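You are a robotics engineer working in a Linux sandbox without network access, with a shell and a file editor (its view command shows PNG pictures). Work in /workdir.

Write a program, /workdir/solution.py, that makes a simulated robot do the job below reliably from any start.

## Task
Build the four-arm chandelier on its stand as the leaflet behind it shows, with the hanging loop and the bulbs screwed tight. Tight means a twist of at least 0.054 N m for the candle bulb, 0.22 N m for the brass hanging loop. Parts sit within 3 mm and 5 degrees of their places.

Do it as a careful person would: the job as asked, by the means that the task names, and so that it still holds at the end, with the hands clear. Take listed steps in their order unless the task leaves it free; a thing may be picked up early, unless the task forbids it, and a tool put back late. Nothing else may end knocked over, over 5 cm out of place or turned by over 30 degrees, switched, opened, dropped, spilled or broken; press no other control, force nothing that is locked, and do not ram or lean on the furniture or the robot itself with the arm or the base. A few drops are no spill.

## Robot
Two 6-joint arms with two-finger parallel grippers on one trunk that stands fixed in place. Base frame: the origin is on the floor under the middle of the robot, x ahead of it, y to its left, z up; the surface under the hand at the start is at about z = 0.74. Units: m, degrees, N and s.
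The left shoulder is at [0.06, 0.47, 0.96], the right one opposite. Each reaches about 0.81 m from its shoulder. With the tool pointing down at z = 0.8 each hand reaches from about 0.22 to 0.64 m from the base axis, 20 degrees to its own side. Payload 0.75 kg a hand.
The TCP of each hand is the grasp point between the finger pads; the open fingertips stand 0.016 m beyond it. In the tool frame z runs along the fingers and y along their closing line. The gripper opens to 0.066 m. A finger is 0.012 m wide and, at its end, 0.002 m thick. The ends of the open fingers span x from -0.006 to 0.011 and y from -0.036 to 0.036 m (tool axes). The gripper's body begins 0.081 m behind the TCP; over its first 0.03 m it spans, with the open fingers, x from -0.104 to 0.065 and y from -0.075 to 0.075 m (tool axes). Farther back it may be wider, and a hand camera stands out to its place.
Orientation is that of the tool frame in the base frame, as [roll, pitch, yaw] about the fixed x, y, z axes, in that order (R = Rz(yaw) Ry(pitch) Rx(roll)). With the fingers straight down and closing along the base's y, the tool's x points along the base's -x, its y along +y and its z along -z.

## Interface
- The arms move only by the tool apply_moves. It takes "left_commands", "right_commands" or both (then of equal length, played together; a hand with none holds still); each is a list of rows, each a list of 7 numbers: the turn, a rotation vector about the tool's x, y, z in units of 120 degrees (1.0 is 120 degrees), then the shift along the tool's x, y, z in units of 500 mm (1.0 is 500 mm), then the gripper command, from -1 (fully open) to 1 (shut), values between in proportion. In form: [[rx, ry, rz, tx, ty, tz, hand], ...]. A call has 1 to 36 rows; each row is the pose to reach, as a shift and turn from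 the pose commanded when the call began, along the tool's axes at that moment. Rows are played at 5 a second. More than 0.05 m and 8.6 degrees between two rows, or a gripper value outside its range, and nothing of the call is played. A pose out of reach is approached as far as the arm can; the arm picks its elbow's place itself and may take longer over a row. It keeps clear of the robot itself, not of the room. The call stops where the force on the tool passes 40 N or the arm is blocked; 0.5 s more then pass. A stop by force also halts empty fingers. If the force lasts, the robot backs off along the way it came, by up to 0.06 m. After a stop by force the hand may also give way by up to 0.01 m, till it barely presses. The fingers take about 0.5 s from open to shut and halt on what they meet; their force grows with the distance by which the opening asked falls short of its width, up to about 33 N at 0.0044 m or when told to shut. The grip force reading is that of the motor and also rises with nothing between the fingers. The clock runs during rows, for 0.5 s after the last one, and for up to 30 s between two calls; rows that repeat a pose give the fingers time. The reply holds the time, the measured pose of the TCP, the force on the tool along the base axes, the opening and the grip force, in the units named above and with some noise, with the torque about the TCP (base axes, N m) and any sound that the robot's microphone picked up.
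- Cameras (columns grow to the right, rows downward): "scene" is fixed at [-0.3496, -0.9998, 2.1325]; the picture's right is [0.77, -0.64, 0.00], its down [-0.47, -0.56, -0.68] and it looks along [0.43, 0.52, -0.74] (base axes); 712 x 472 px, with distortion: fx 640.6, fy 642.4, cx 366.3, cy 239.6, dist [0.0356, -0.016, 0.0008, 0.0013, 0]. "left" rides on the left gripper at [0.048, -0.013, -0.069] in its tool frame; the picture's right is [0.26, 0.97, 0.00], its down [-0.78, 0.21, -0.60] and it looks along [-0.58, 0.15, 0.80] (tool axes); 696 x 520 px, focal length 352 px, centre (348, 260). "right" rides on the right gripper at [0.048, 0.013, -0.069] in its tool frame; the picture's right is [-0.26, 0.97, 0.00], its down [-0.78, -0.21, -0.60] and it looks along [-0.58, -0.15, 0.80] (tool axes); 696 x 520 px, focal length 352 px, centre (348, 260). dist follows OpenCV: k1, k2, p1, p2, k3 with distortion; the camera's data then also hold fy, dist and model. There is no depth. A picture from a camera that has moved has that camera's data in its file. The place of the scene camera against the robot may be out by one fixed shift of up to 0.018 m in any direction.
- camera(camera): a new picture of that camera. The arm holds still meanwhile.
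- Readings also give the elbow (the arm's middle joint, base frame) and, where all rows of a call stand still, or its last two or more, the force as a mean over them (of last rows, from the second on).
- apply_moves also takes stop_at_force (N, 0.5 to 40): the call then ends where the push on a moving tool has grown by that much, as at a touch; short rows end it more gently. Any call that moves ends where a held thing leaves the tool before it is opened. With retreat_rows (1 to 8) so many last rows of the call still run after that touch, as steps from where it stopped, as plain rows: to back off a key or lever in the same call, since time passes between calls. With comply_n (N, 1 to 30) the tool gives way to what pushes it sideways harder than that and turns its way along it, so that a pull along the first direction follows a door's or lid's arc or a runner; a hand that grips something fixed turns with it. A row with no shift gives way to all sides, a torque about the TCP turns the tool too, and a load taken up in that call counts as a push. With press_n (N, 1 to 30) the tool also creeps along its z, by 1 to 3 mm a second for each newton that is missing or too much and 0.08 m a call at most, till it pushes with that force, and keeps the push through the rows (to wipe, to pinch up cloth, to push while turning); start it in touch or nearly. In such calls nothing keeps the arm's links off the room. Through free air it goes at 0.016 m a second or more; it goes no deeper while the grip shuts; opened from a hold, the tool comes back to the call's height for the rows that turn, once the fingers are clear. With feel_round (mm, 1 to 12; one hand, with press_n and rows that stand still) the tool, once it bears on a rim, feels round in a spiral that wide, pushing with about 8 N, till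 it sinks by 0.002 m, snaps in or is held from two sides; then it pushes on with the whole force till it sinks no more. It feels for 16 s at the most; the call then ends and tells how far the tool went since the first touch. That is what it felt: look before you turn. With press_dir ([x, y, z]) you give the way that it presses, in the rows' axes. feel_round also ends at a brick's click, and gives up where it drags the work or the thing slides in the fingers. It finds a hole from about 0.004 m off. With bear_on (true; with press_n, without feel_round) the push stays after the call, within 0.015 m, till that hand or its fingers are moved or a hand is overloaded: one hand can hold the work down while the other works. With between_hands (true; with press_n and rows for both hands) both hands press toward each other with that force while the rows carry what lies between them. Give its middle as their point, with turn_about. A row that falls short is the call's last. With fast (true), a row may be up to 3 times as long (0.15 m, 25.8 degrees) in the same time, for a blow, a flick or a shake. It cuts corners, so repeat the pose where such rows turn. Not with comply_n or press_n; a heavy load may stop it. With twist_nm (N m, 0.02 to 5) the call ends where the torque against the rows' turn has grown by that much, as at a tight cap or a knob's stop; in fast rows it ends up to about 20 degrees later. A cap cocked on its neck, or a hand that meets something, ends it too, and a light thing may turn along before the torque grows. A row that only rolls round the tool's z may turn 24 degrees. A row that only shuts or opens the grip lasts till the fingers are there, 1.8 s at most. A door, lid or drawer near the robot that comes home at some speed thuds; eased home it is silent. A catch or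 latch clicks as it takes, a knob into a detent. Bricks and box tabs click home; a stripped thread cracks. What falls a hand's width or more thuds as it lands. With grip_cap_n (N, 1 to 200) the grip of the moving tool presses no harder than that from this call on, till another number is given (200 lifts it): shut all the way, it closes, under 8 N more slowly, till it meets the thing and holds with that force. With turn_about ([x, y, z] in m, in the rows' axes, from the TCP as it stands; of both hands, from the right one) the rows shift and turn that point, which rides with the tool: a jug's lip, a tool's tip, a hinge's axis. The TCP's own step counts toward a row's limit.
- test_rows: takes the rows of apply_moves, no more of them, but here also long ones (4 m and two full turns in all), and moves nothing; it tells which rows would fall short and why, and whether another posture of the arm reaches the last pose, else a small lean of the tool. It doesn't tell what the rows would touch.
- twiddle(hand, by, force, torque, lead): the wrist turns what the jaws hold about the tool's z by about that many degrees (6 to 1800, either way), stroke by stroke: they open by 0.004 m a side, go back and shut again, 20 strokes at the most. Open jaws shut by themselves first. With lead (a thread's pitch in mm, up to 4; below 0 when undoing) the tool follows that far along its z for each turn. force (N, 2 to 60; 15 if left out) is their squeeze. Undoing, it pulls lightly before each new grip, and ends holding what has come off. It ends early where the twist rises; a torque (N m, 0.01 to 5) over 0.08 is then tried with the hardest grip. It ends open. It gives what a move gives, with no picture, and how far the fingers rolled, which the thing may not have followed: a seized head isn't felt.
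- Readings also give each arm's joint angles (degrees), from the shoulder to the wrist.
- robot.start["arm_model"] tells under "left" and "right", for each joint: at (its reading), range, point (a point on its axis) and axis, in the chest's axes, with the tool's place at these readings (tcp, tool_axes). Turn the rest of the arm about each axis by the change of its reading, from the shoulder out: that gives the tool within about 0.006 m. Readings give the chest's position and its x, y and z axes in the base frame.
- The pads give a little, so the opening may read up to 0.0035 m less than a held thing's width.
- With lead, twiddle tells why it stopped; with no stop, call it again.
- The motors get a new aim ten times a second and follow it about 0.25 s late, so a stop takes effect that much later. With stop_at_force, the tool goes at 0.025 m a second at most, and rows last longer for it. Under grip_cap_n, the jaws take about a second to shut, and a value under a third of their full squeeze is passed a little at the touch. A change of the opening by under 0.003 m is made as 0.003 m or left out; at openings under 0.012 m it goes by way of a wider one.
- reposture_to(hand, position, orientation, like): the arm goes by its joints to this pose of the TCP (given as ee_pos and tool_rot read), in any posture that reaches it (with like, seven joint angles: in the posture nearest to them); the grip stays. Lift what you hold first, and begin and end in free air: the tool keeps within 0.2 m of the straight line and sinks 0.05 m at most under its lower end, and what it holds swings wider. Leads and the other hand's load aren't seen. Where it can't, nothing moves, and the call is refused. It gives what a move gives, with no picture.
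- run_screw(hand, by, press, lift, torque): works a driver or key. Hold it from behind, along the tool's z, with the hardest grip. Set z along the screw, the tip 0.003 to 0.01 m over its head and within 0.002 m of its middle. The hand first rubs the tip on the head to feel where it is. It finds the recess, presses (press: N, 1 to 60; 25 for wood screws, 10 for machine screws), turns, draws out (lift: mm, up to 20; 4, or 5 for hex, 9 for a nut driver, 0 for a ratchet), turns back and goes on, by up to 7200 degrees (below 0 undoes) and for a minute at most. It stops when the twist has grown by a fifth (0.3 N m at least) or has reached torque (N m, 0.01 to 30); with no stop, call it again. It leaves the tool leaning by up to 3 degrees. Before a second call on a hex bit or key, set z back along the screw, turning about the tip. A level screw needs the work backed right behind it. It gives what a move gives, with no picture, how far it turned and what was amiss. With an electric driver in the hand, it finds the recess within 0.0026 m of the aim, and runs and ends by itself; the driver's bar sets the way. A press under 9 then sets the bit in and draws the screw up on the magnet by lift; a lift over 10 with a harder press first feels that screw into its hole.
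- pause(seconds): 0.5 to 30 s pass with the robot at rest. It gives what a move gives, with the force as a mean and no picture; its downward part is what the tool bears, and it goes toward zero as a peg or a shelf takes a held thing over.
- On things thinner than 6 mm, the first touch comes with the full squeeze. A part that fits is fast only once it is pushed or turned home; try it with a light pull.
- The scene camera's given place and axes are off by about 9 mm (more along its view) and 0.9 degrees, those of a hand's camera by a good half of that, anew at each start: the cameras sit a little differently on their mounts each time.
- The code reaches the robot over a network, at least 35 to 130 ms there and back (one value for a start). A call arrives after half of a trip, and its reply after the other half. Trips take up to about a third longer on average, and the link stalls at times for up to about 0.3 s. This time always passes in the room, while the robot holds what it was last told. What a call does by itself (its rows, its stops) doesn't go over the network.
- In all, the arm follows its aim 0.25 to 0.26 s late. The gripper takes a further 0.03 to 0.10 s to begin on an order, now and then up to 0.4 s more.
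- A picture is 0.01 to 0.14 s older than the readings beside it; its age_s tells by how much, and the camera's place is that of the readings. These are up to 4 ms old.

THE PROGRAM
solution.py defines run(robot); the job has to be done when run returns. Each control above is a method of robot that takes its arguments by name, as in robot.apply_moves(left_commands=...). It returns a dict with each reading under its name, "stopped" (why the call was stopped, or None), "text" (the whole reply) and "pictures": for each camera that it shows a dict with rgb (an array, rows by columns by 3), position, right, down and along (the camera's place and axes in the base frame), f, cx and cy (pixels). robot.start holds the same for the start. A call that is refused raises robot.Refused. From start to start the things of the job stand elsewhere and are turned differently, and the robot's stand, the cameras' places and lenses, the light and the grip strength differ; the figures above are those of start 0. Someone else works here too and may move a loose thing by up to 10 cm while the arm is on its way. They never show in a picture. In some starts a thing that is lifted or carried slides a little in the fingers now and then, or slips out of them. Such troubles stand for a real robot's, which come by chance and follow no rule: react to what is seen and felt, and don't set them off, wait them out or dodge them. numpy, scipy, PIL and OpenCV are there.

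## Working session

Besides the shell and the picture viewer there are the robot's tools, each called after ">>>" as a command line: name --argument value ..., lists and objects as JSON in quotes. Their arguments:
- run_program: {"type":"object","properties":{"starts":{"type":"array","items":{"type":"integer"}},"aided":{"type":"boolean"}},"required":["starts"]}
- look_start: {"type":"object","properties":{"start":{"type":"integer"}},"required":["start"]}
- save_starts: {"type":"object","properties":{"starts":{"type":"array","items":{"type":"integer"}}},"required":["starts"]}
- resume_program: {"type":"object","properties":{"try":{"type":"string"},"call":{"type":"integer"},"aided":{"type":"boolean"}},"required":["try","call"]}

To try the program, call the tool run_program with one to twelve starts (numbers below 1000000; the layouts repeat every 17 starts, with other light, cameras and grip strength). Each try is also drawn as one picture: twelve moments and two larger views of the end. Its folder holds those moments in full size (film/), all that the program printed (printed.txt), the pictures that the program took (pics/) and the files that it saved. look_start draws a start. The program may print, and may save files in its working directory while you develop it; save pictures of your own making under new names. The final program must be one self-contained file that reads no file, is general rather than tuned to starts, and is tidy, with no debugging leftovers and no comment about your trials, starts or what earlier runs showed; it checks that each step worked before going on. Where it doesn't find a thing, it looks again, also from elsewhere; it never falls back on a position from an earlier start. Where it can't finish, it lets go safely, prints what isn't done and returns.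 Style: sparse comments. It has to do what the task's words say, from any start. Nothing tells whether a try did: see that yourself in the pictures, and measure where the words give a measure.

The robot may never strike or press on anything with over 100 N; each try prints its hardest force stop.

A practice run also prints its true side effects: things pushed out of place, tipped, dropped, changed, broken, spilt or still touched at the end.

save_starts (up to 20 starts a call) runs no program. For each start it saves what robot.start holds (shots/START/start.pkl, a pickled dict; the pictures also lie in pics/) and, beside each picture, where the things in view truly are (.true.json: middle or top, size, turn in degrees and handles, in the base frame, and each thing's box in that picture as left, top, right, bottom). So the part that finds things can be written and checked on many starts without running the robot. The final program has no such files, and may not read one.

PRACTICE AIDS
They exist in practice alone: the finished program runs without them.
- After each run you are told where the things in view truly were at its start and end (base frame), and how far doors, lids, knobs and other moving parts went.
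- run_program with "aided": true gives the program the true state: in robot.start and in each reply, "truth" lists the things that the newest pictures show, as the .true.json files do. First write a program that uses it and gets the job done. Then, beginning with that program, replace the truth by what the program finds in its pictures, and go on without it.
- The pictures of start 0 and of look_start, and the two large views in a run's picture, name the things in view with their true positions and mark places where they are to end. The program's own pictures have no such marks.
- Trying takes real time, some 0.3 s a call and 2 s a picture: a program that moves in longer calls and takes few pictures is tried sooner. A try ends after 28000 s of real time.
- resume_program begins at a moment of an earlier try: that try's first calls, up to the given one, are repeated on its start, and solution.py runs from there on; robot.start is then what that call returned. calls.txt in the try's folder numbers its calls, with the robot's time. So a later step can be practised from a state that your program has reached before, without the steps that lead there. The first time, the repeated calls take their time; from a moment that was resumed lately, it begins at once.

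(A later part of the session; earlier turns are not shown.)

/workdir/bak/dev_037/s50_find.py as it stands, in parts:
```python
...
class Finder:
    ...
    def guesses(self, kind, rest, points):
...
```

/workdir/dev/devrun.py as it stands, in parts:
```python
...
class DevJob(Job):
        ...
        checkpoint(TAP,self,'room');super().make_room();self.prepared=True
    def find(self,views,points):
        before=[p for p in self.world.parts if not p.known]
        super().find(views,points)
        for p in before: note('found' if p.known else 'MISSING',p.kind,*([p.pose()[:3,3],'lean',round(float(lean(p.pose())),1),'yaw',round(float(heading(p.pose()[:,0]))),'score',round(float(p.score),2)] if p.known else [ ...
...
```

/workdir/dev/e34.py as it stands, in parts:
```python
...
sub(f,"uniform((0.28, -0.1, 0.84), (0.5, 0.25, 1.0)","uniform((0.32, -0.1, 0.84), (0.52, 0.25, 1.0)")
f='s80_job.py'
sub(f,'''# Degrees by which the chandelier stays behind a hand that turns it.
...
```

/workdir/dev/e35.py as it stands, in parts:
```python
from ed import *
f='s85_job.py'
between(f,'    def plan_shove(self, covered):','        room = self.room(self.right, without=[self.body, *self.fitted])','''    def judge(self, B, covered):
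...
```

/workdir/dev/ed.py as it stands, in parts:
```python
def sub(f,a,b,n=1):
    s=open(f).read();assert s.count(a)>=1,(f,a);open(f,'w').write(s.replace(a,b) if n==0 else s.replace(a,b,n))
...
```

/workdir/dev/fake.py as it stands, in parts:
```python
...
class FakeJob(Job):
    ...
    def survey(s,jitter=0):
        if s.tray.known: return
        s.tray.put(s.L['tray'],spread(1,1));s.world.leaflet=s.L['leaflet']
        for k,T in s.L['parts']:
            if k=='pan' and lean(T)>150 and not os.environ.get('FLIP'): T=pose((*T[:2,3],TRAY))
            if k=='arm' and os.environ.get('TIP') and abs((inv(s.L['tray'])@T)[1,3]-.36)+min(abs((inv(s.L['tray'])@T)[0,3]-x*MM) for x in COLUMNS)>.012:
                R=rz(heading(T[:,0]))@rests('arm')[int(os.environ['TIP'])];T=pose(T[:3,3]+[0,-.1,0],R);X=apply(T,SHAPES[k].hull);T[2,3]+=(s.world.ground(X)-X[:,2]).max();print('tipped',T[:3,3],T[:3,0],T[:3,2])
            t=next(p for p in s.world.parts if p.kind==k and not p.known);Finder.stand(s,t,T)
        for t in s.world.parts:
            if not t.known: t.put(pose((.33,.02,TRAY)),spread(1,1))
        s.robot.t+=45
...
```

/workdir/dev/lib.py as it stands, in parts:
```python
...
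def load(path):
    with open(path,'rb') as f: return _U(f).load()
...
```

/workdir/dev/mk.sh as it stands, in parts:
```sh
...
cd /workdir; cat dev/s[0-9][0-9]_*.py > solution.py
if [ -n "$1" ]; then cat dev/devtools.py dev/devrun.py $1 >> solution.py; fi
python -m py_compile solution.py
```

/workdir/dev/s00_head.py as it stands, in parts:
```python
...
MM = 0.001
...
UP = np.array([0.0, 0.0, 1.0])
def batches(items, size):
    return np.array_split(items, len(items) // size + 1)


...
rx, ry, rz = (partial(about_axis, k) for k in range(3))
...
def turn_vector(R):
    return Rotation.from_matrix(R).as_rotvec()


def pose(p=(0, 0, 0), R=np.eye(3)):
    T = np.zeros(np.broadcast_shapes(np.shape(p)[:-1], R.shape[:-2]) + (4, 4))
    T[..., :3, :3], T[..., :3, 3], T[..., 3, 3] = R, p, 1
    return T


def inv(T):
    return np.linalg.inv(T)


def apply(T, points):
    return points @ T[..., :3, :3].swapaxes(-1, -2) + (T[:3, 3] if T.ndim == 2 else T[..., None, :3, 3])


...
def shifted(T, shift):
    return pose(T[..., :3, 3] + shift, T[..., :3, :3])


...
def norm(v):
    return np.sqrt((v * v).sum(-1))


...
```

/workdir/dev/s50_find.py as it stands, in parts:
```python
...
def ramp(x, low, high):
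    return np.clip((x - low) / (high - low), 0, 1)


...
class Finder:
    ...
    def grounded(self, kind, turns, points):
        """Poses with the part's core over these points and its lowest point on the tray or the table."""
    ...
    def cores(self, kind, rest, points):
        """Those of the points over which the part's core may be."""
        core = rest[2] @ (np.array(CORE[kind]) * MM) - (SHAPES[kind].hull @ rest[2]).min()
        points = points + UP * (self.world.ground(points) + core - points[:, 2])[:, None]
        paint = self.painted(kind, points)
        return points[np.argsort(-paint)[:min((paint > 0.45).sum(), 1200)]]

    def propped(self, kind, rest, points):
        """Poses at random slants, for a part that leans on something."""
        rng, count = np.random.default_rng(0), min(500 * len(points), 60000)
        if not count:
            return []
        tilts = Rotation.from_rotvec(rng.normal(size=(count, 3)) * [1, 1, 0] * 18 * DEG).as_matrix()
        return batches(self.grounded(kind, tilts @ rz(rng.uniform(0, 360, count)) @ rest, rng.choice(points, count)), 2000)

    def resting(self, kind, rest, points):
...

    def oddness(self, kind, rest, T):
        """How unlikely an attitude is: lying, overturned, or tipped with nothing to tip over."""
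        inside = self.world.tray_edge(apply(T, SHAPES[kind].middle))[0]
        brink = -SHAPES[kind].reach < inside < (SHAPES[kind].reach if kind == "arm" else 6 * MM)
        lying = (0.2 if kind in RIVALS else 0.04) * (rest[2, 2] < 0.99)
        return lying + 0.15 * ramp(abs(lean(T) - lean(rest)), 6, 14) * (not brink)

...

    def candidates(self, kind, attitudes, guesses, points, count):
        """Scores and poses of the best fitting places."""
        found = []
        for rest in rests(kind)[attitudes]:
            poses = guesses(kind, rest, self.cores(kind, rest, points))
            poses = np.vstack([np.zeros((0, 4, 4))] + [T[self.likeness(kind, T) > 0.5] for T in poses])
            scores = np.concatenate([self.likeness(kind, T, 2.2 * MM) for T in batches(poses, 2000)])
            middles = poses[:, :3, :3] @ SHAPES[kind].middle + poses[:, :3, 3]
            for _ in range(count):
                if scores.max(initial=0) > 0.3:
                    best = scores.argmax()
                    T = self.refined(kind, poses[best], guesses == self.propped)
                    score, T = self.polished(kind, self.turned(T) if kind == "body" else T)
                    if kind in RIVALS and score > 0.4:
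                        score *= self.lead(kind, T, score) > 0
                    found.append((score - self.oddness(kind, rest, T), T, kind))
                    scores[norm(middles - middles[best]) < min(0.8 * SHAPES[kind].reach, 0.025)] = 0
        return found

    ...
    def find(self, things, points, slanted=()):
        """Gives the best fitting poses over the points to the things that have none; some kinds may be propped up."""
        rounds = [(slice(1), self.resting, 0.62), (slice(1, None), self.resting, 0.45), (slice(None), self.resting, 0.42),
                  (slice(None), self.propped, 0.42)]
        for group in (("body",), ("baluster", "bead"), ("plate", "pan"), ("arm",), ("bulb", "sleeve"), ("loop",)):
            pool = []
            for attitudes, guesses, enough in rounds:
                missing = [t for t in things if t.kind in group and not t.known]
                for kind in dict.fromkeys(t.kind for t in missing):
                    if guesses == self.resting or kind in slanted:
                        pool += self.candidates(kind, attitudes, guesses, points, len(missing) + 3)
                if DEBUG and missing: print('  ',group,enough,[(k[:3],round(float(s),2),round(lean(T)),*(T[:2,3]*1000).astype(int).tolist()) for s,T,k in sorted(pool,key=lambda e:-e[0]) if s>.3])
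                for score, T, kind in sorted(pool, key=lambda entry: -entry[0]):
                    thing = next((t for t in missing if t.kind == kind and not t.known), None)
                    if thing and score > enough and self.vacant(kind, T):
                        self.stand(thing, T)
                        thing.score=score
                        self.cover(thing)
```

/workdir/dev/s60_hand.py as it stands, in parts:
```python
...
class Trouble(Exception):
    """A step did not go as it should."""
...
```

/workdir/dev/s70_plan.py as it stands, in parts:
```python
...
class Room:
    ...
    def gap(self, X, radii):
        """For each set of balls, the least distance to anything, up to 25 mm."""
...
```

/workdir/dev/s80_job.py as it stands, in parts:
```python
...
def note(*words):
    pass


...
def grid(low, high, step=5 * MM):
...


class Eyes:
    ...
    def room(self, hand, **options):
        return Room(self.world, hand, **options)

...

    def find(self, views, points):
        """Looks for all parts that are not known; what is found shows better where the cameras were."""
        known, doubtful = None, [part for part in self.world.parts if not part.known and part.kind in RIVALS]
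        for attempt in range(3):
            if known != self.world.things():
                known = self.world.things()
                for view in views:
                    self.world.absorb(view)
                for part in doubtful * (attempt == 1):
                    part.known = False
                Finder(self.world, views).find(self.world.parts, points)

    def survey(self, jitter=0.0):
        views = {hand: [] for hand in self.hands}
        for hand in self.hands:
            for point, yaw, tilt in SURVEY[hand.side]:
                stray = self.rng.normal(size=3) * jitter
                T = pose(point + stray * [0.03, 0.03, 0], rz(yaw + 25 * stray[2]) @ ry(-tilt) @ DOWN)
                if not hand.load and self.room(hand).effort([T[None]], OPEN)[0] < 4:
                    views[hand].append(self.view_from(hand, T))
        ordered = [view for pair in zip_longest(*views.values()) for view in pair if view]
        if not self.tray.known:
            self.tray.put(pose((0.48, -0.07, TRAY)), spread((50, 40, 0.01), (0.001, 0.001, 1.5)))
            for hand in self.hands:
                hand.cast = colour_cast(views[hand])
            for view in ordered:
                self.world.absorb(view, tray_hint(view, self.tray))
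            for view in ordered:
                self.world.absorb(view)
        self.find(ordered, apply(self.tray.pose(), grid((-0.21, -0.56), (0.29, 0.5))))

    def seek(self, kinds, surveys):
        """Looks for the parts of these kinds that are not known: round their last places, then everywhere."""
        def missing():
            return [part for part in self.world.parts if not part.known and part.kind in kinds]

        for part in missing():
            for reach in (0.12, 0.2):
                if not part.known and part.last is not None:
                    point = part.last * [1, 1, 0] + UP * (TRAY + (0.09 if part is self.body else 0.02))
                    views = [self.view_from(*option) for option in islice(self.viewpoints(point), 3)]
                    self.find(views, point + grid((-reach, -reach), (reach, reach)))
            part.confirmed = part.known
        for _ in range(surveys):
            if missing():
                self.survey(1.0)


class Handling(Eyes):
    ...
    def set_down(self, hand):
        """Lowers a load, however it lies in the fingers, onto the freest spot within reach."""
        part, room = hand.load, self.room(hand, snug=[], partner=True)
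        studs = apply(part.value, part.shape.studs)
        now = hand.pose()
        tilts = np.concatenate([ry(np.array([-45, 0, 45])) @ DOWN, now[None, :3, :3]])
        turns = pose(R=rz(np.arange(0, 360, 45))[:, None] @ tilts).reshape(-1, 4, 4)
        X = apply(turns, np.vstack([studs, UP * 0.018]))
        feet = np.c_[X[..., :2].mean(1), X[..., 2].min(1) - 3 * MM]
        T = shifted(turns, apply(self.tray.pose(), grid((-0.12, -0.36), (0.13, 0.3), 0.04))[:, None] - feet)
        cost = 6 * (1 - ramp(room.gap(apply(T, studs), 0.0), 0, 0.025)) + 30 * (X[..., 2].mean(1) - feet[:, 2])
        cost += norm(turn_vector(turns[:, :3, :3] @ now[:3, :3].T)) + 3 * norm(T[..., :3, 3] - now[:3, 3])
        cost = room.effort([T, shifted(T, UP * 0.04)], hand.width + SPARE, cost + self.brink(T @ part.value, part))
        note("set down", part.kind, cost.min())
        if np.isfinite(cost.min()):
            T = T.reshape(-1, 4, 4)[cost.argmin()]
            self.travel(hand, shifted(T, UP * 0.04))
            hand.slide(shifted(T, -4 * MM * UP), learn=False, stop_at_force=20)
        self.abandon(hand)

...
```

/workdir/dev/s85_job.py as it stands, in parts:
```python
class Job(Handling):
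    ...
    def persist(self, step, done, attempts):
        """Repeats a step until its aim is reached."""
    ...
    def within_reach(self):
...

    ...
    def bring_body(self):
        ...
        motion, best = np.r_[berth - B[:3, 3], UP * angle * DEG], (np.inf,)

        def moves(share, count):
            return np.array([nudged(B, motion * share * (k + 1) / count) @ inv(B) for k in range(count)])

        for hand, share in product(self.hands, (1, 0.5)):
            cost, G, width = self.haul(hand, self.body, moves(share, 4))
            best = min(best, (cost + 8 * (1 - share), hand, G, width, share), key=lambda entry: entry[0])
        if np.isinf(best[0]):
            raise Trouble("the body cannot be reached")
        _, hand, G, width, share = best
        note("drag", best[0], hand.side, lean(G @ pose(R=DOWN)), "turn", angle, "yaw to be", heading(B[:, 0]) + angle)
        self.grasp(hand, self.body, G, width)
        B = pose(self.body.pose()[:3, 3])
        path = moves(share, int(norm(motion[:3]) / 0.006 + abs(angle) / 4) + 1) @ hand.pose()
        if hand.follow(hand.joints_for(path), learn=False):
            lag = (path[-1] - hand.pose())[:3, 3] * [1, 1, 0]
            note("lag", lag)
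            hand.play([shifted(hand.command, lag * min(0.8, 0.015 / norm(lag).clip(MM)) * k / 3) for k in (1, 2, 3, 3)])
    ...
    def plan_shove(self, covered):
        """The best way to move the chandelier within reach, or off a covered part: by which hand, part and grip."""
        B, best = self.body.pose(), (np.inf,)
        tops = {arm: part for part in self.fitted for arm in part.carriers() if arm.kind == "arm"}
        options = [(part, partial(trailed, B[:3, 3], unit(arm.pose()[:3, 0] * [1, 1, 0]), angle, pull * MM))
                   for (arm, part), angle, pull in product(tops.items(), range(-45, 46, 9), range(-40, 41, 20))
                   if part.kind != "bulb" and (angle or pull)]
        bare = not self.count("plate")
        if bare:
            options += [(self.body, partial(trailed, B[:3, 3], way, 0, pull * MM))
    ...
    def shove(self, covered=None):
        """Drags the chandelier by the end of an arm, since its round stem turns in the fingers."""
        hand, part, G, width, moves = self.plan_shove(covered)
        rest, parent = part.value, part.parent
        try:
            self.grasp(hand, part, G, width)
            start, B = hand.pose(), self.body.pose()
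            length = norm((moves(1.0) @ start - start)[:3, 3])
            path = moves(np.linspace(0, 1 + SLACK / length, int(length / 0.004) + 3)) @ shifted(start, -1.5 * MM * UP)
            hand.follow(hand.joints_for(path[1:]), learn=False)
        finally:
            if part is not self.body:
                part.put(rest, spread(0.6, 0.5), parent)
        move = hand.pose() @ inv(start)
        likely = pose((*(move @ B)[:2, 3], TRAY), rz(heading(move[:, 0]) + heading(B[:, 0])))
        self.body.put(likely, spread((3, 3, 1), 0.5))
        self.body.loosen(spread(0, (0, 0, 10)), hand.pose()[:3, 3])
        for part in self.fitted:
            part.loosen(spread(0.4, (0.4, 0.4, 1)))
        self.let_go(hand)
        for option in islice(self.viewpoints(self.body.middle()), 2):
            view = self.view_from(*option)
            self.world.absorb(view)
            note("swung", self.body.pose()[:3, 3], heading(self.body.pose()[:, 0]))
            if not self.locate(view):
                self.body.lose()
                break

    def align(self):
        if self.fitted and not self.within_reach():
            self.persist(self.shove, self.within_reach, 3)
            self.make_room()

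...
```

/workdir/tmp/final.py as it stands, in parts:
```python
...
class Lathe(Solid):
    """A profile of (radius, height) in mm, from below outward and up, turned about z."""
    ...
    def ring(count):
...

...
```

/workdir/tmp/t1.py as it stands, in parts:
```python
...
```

```bash
cd /workdir/dev && export OMP_NUM_THREADS=1 OPENBLAS_NUM_THREADS=1; cat > _e.py <<'E'
from ed import *
sub('s50_find.py','''    def oddness(self, kind, rest, T):
        """How unlikely an attitude is: lying, overturned, or tipped with nothing to tip over."""''','''    def oddness(self, kind, rest, T, propped):
        """How unlikely an attitude is: lying, overturned, or tipped away from the tray's edge."""''')
sub('s50_find.py','lying + 0.15 * ramp(','lying + (0.08 if propped else 0.15) * ramp(')
sub('s50_find.py','''    def candidates(self, kind, attitudes, guesses, points, count):
''','''    def candidates(self, kind, attitudes, propped, points, count):
''')
sub('s50_find.py','''            poses = guesses(kind, rest, self.cores(kind, rest, points))
''','''            poses = (self.propped if propped else self.resting)(kind, rest, self.cores(kind, rest, points))
''')
sub('s50_find.py','poses[best], guesses == self.propped)','poses[best], propped)')
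sub('s50_find.py','self.oddness(kind, rest, T), T, kind)','self.oddness(kind, rest, T, propped), T, kind)')
sub('s50_find.py','''        rounds = [(slice(1), self.resting, 0.62), (slice(1, None), self.resting, 0.45), (slice(None), self.resting, 0.42),
                  (slice(None), self.propped, 0.42)]
''','''        standing, lying, either = slice(1), slice(1, None), slice(None)
        rounds = (standing, False, 0.62), (lying, False, 0.45), (either, False, 0.42), (either, True, 0.42)
''')
sub('s50_find.py','for attitudes, guesses, enough in rounds','for attitudes, propped, enough in rounds')
sub('s50_find.py','''                    if guesses == self.resting or kind in slanted:
                        pool += self.candidates(kind, attitudes, guesses, points''','''                    if not propped or kind in slanted:
                        pool += self.candidates(kind, attitudes, propped, points''')
sub('s50_find.py','''        return batches(self.grounded(kind, tilts @ rz(rng.uniform(0, 360, count)) @ rest, rng.choice(points, count)), 2000)
''','''        turns = tilts @ rz(rng.uniform(0, 360, count)) @ rest
        return batches(self.grounded(kind, turns, rng.choice(points, count)), 2000)
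''')
sub('s80_job.py','''    def find(self, views, points):
''','''    def find(self, views, points, slanted=()):
''')
sub('s80_job.py','.find(self.world.parts, points)','.find(self.world.parts, points, slanted)')
sub('s80_job.py','def survey(self, jitter=0.0):','def survey(self, jitter=0.0, slanted=()):')
sub('s80_job.py','grid((-0.21, -0.56), (0.29, 0.5))))','grid((-0.21, -0.56), (0.29, 0.5))), slanted)')
sub('s80_job.py','''            for reach in (0.12, 0.2):
''','''            for reach, slanted in ((0.12, ()), (0.2, [part.kind])):
''')
sub('s80_job.py','(reach, reach)))','(reach, reach)), slanted)')
sub('s80_job.py','''        for _ in range(surveys):
            if missing():
                self.survey(1.0)''','''        for count in range(surveys):
            if missing():
                self.survey(1.0, kinds if count else ())''')
sub('s80_job.py','''        cost += norm(turn_vector(turns[:, :3, :3] @ now''','''        for share in (0.45, 0.9):
            fallen = (share * np.ptp(X[..., 2], axis=1))[:, None, None] * Lathe.ring(12) + UP * 0.012
            cost += 0.7 * (room.gap(places[:, None, None] + fallen, 6 * MM) < 0)
        cost += norm(turn_vector(turns[:, :3, :3] @ now''')
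sub('s80_job.py','''        T = shifted(turns, apply(self.tray.pose(), grid((-0.12, -0.36), (0.13, 0.3), 0.04))[:, None] - feet)
''','''        places = apply(self.tray.pose(), grid((-0.12, -0.36), (0.13, 0.3), 0.04))
        T = shifted(turns, places[:, None] - feet)
''')
sub('s80_job.py','''onto the freest spot within reach."""''','''onto a spot within reach where it has room to topple."""''')
sub('s85_job.py','''        if np.isinf(best[0]):
            raise Trouble("the chandelier cannot be moved")
        note("swing",''','''        best[1:] and note("swing",''')
sub('s85_job.py','''        hand, part, G, width, moves = self.plan_shove(covered)
''','''        plan = self.plan_shove(covered)
        if not plan:
            raise Trouble("the chandelier cannot be moved")
        hand, part, G, width, moves = plan
''')
sub('s85_job.py','''        if self.fitted and not self.within_reach():
            self.persist(self.shove, self.within_reach, 3)
''','''        def settled():
            return not self.fitted or self.within_reach() or not self.plan_shove(None)

        if not settled():
            self.persist(self.shove, settled, 3)
''')
sub('s85_job.py','''off a covered part: by which hand, part and grip."""''','''off a covered part; empty if there is none."""''')
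sub('devrun.py','''    def find(self,views,points):''','''    def find(self,views,points,slanted=()):''')
sub('devrun.py','super().find(views,points)','super().find(views,points,slanted)')
sub('fake.py','''            t=next(p for p in s.world.parts if p.kind==k and not p.known);''','''            if k=='arm' and os.environ.get('PROP') and abs((inv(s.L['tray'])@T)[0,3]+.1125)<.03: T=s.L['tray']@np.load('/workdir/tmp/prop.npy')
            t=next(p for p in s.world.parts if p.kind==k and not p.known);''')
E
python _e.py; rm _e.py; sed -i '/best\[1:\] and note("swing"/d' s85_job.py; cd ..; echo "    np.save('/workdir/tmp/prop.npy',inv(w.tray.pose())@arm.pose())" >> tmp/t1.py; python tmp/t1.py | grep -v "^   "; PROP=1 python dev/fake.py 0 3 | grep -v "locate\|room\|put slope" | grep -i "arm\|SUMM\|Try\|Err\|File" | head -60
```

```text
[265, 267, 269] True [0.414 0.252 0.772] 69.27005853169617 0.6091117375365896 12.169802904129028
[np.float64(0.81), np.float64(0.82), np.float64(0.68)]
[272, 274, 276] True [0.414 0.253 0.77 ] 69.65730504204433 0.5534375913187861 12.04103422164917
[np.float64(0.75), np.float64(0.7), np.float64(0.77)]
[279, 281, 283, 285, 287, 289] True [0.414 0.251 0.773] 68.61218666505839 0.6013539121516781 14.68856143951416
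[np.float64(0.76), np.float64(0.73), np.float64(0.74), np.float64(0.7), np.float64(0.89), np.float64(0.65)]
[307, 309, 311, 313, 315, 317] True [0.414 0.252 0.772] 69.39951102062125 0.5377904756055892 14.16933536529541
[np.float64(0.76), np.float64(0.78), np.float64(0.87), np.float64(0.74), 0, np.float64(0.72)]
[ 136   2.5] plan arm left cost 1.906 take 1.306 grip 106 meet
[ 150   2.6] deliver arm left meet
[ 154   2.8] plan arm right cost 0.000 take 0.000 grip 19 fit
[ 168   2.9] deliver arm right fit
[ 185   3.0] plan arm left cost 0.656 take 0.056 grip 139 meet
[ 201   3.0] deliver arm left meet
[ 209   3.2] plan arm right cost 0.339 take 0.089 grip 57 fit
[ 224   3.3] deliver arm right fit
[ 240   3.6] plan arm left cost 1.565 take 0.965 grip 101 meet
[ 255   3.6] deliver arm left meet
[ 258   3.8] plan arm right cost 0.003 take 0.003 grip 19 fit
[ 273   3.9] deliver arm right fit
[ 286   4.1] plan arm left cost 1.590 take 0.990 grip 80 meet
[ 299   4.2] deliver arm left meet
[ 302   4.3] plan arm right cost 0.002 take 0.002 grip 58 fit
[ 318   4.4] deliver arm right fit
SUMMARY 0 fitted 20 sim 990 calls 425 looks 157 relays 4 cpu 9
[  45   0.7] plan arm left cost 7.026 take 0.001 grip 19 put
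[  58   1.4] deliver arm left put
[  58   1.4]    SPOT arm [0.555 0.305 0.752]
[ 155   4.9] plan arm left cost 1.868 take 1.268 grip 106 meet
[ 168   5.0] deliver arm left meet
[ 172   5.2] plan arm right cost 0.000 take 0.000 grip 19 fit
[ 187   5.3] deliver arm right fit
[ 204   5.4] plan arm left cost 0.656 take 0.056 grip 139 meet
[ 220   5.5] deliver arm left meet
[ 228   5.7] plan arm right cost 0.339 take 0.089 grip 57 fit
[ 242   5.7] deliver arm right fit
[ 259   6.0] plan arm left cost 1.544 take 0.944 grip 101 meet
[ 273   6.1] deliver arm left meet
[ 277   6.3] plan arm right cost 0.003 take 0.003 grip 19 fit
[ 291   6.3] deliver arm right fit
[ 305   6.6] plan arm left cost 1.600 take 1.000 grip 80 meet
[ 317   6.6] deliver arm left meet
[ 321   6.8] plan arm right cost 0.002 take 0.002 grip 58 fit
[ 337   6.9] deliver arm right fit
SUMMARY 3 fitted 20 sim 976 calls 433 looks 164 relays 5 cpu 11
```

```bash
cd /workdir; ls; ls dev tmp | head -120; wc -l solution.py dev/s*.py
```

```text
__pycache__
bak
dev
pics
runs
shots
solution.py
start0
tmp
dev:
ba.py
base0.py
base1.py
devrun.py
devtools.py
e30.py
e31.py
e32.py
e34.py
e35.py
ed.py
fake.py
final.py
fit.py
lg.py
lib.py
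mk.sh
mont.py
replay.py
s00_head.py
s10_solids.py
s15_parts.py
s20_kin.py
s30_pic.py
s40_world.py
s50_find.py
s60_hand.py
s70_plan.py
s80_job.py
s85_job.py
shapes_dev.py

tmp:
a1.py
a2.py
a3.py
a4.py
all.sh
an1.py
an2.py
arms.py
b1.py
b2.py
b3.py
b4.py
b5.py
ba1.pkl
ba1.py
ba2.pkl
ba2.py
ba3.pkl
ba3.py
ba4.pkl
ba4.py
c1.py
c2.py
c3.py
cams16.pkl
chk.py
claims
col.py
conv.py
cov.py
drop.py
e.py
e1.py
e2.py
e3.py
e4.py
e5.py
e6.py
e7.py
e8.py
ebase.py
em.pkl
em1.py
em2.py
em3.py
ends.py
ev.py
f1.py
f2.py
f3.py
f4.py
f5.py
f6.py
far.py
fd.py
final.py
fit_arm.jpg
fit_arm.txt
fit_baluster.jpg
fit_baluster.txt
fit_bead.jpg
fit_bead.txt
fit_body.jpg
fit_body.txt
fit_bulb.jpg
fit_bulb.txt
fit_loop.jpg
fit_loop.txt
fit_pan.jpg
fit_pan.txt
fit_plate.jpg
fit_plate.txt
fit_sleeve.jpg
fit_sleeve.txt
fq.py
fr.pkl
frames_015_start0.pkl
frames_017_start0.pkl
frames_019_start0.pkl
frames_s0.pkl
frames_s13.pkl
frames_s14.pkl
frames_s2.pkl
frames_s3.pkl
frames_s7.pkl
h1.py
  2532 solution.py
    90 dev/s00_head.py
   201 dev/s10_solids.py
    64 dev/s15_parts.py
    48 dev/s20_kin.py
    95 dev/s30_pic.py
   374 dev/s40_world.py
   347 dev/s50_find.py
   162 dev/s60_hand.py
   232 dev/s70_plan.py
   489 dev/s80_job.py
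   483 dev/s85_job.py
    57 dev/shapes_dev.py
  5174 total
```

```bash
cd /workdir; diff -r bak/dev_037 dev -x __pycache__ -x '*.pyc' | head -400; cat tmp/all.sh
```

```text
diff -r -x __pycache__ -x '*.pyc' bak/dev_037/devrun.py dev/devrun.py
72c72
<     def find(self,views,points):
---
>     def find(self,views,points,slanted=()):
74c74
<         super().find(views,points)
---
>         super().find(views,points,slanted)
diff -r -x __pycache__ -x '*.pyc' bak/dev_037/fake.py dev/fake.py
43a44
>             if k=='arm' and os.environ.get('PROP') and abs((inv(s.L['tray'])@T)[0,3]+.1125)<.03: T=s.L['tray']@np.load('/workdir/tmp/prop.npy')
diff -r -x __pycache__ -x '*.pyc' bak/dev_037/s50_find.py dev/s50_find.py
204c204,205
<     def guesses(self, kind, rest, points):
---
>     def cores(self, kind, rest, points):
>         """Those of the points over which the part's core may be."""
208c209,221
<         points = points[np.argsort(-paint)[:min((paint > 0.45).sum(), 1200)]]
---
>         return points[np.argsort(-paint)[:min((paint > 0.45).sum(), 1200)]]
> 
>     def propped(self, kind, rest, points):
>         """Poses at random slants, for a part that leans on something."""
>         rng, count = np.random.default_rng(0), min(500 * len(points), 60000)
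>         if not count:
>             return []
>         tilts = Rotation.from_rotvec(rng.normal(size=(count, 3)) * [1, 1, 0] * 18 * DEG).as_matrix()
>         turns = tilts @ rz(rng.uniform(0, 360, count)) @ rest
>         return batches(self.grounded(kind, turns, rng.choice(points, count)), 2000)
> 
>     def resting(self, kind, rest, points):
>         """Poses on level ground, or tipped over the tray's edge."""
220,222c233,234
<         poses = [self.grounded(kind, tilts @ rz(yaw) @ R, points[chosen])
<                  for (chosen, tilts, R), yaw in product(attitudes, yaws) if chosen.any()]
<         return np.vstack([np.zeros((0, 4, 4))] + [T[self.likeness(kind, T) > 0.5] for T in poses])
---
>         return [self.grounded(kind, tilts @ rz(yaw) @ R, points[chosen])
>                 for (chosen, tilts, R), yaw in product(attitudes, yaws) if chosen.any()]
224c236
<     def refined(self, kind, T):
---
>     def refined(self, kind, T, rough=False):
226c238
<         for size in (1, 0.6, 0.35):
---
>         for size in (2.5, 2, 1.5, 1.2) * rough + (1, 0.6, 0.35):
271,272c283,284
<     def oddness(self, kind, rest, T):
<         """How unlikely an attitude is: lying, overturned, or tipped with nothing to tip over."""
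---
>     def oddness(self, kind, rest, T, propped):
>         """How unlikely an attitude is: lying, overturned, or tipped away from the tray's edge."""
276c288
<         return lying + 0.15 * ramp(abs(lean(T) - lean(rest)), 6, 14) * (not brink)
---
>         return lying + (0.08 if propped else 0.15) * ramp(abs(lean(T) - lean(rest)), 6, 14) * (not brink)
283c295
<     def candidates(self, kind, attitudes, points, count):
---
>     def candidates(self, kind, attitudes, propped, points, count):
287c299,300
<             poses = self.guesses(kind, rest, points)
---
>             poses = (self.propped if propped else self.resting)(kind, rest, self.cores(kind, rest, points))
>             poses = np.vstack([np.zeros((0, 4, 4))] + [T[self.likeness(kind, T) > 0.5] for T in poses])
293c306
<                     T = self.refined(kind, poses[best])
---
>                     T = self.refined(kind, poses[best], propped)
297c310
<                     found.append((score - self.oddness(kind, rest, T), T, kind))
---
>                     found.append((score - self.oddness(kind, rest, T, propped), T, kind))
317,318c330,333
<     def find(self, things, points):
<         """Gives the best fitting poses over the points to those of the things that have none."""
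---
>     def find(self, things, points, slanted=()):
>         """Gives the best fitting poses over the points to the things that have none; some kinds may be propped up."""
>         standing, lying, either = slice(1), slice(1, None), slice(None)
>         rounds = (standing, False, 0.62), (lying, False, 0.45), (either, False, 0.42), (either, True, 0.42)
321c336
<             for attitudes, enough in ((slice(1), 0.62), (slice(1, None), 0.45), (slice(None), 0.42)):
---
>             for attitudes, propped, enough in rounds:
324c339,340
<                     pool += self.candidates(kind, attitudes, points, len(missing) + 3)
---
>                     if not propped or kind in slanted:
>                         pool += self.candidates(kind, attitudes, propped, points, len(missing) + 3)
diff -r -x __pycache__ -x '*.pyc' bak/dev_037/s80_job.py dev/s80_job.py
130c130
<     def find(self, views, points):
---
>     def find(self, views, points, slanted=()):
140c140
<                 Finder(self.world, views).find(self.world.parts, points)
---
>                 Finder(self.world, views).find(self.world.parts, points, slanted)
142c142
<     def survey(self, jitter=0.0):
---
>     def survey(self, jitter=0.0, slanted=()):
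159c159
<         self.find(ordered, apply(self.tray.pose(), grid((-0.21, -0.56), (0.29, 0.5))))
---
>         self.find(ordered, apply(self.tray.pose(), grid((-0.21, -0.56), (0.29, 0.5))), slanted)
167c167
<             for reach in (0.12, 0.2):
---
>             for reach, slanted in ((0.12, ()), (0.2, [part.kind])):
171c171
<                     self.find(views, point + grid((-reach, -reach), (reach, reach)))
---
>                     self.find(views, point + grid((-reach, -reach), (reach, reach)), slanted)
173c173
<         for _ in range(surveys):
---
>         for count in range(surveys):
175c175
<                 self.survey(1.0)
---
>                 self.survey(1.0, kinds if count else ())
301c301
<         """Lowers a load, however it lies in the fingers, onto the freest spot within reach."""
---
>         """Lowers a load, however it lies in the fingers, onto a spot within reach where it has room to topple."""
309c309,310
<         T = shifted(turns, apply(self.tray.pose(), grid((-0.12, -0.36), (0.13, 0.3), 0.04))[:, None] - feet)
---
>         places = apply(self.tray.pose(), grid((-0.12, -0.36), (0.13, 0.3), 0.04))
>         T = shifted(turns, places[:, None] - feet)
310a312,314
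>         for share in (0.45, 0.9):
>             fallen = (share * np.ptp(X[..., 2], axis=1))[:, None, None] * Lathe.ring(12) + UP * 0.012
>             cost += 0.7 * (room.gap(places[:, None, None] + fallen, 6 * MM) < 0)
diff -r -x __pycache__ -x '*.pyc' bak/dev_037/s85_job.py dev/s85_job.py
329c329
<         """The best way to move the chandelier within reach, or off a covered part: by which hand, part and grip."""
---
>         """The best way to move the chandelier within reach, or off a covered part; empty if there is none."""
357,359d356
<         if np.isinf(best[0]):
<             raise Trouble("the chandelier cannot be moved")
<         note("swing", best[0], best[1].side, best[2].kind, "turn", *best[5].args[2:], "from", heading(B[:, 0]), "at", B[:3, 3], "was", cost[-1], "to", (best[5](1.0) @ B)[:3, 3], "stretch", self.stretch(self.sockets(best[5](1.0) @ B)).max(), "over", self.overhang((best[5](1.0) @ B)[:3, 3]))
364c361,364
<         hand, part, G, width, moves = self.plan_shove(covered)
---
>         plan = self.plan_shove(covered)
>         if not plan:
>             raise Trouble("the chandelier cannot be moved")
>         hand, part, G, width, moves = plan
391,392c391,395
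<         if self.fitted and not self.within_reach():
<             self.persist(self.shove, self.within_reach, 3)
---
>         def settled():
>             return not self.fitted or self.within_reach() or not self.plan_shove(None)
> 
>         if not settled():
>             self.persist(self.shove, settled, 3)
export OMP_NUM_THREADS=1 OPENBLAS_NUM_THREADS=1
python dev/fake.py 0 1 2 3 4 5 > tmp/o1.txt 2>&1 &
python dev/fake.py 6 7 9 13 14 15 > tmp/o2.txt 2>&1; wait
cat tmp/o1.txt tmp/o2.txt | grep -E "SUMMARY|SPOT bulb|Trying|!!|tight route|Error|File|swing|Not done|NO ROUTE|WHY|blocker" | cut -c1-120 | uniq | head -${1:-70}
```

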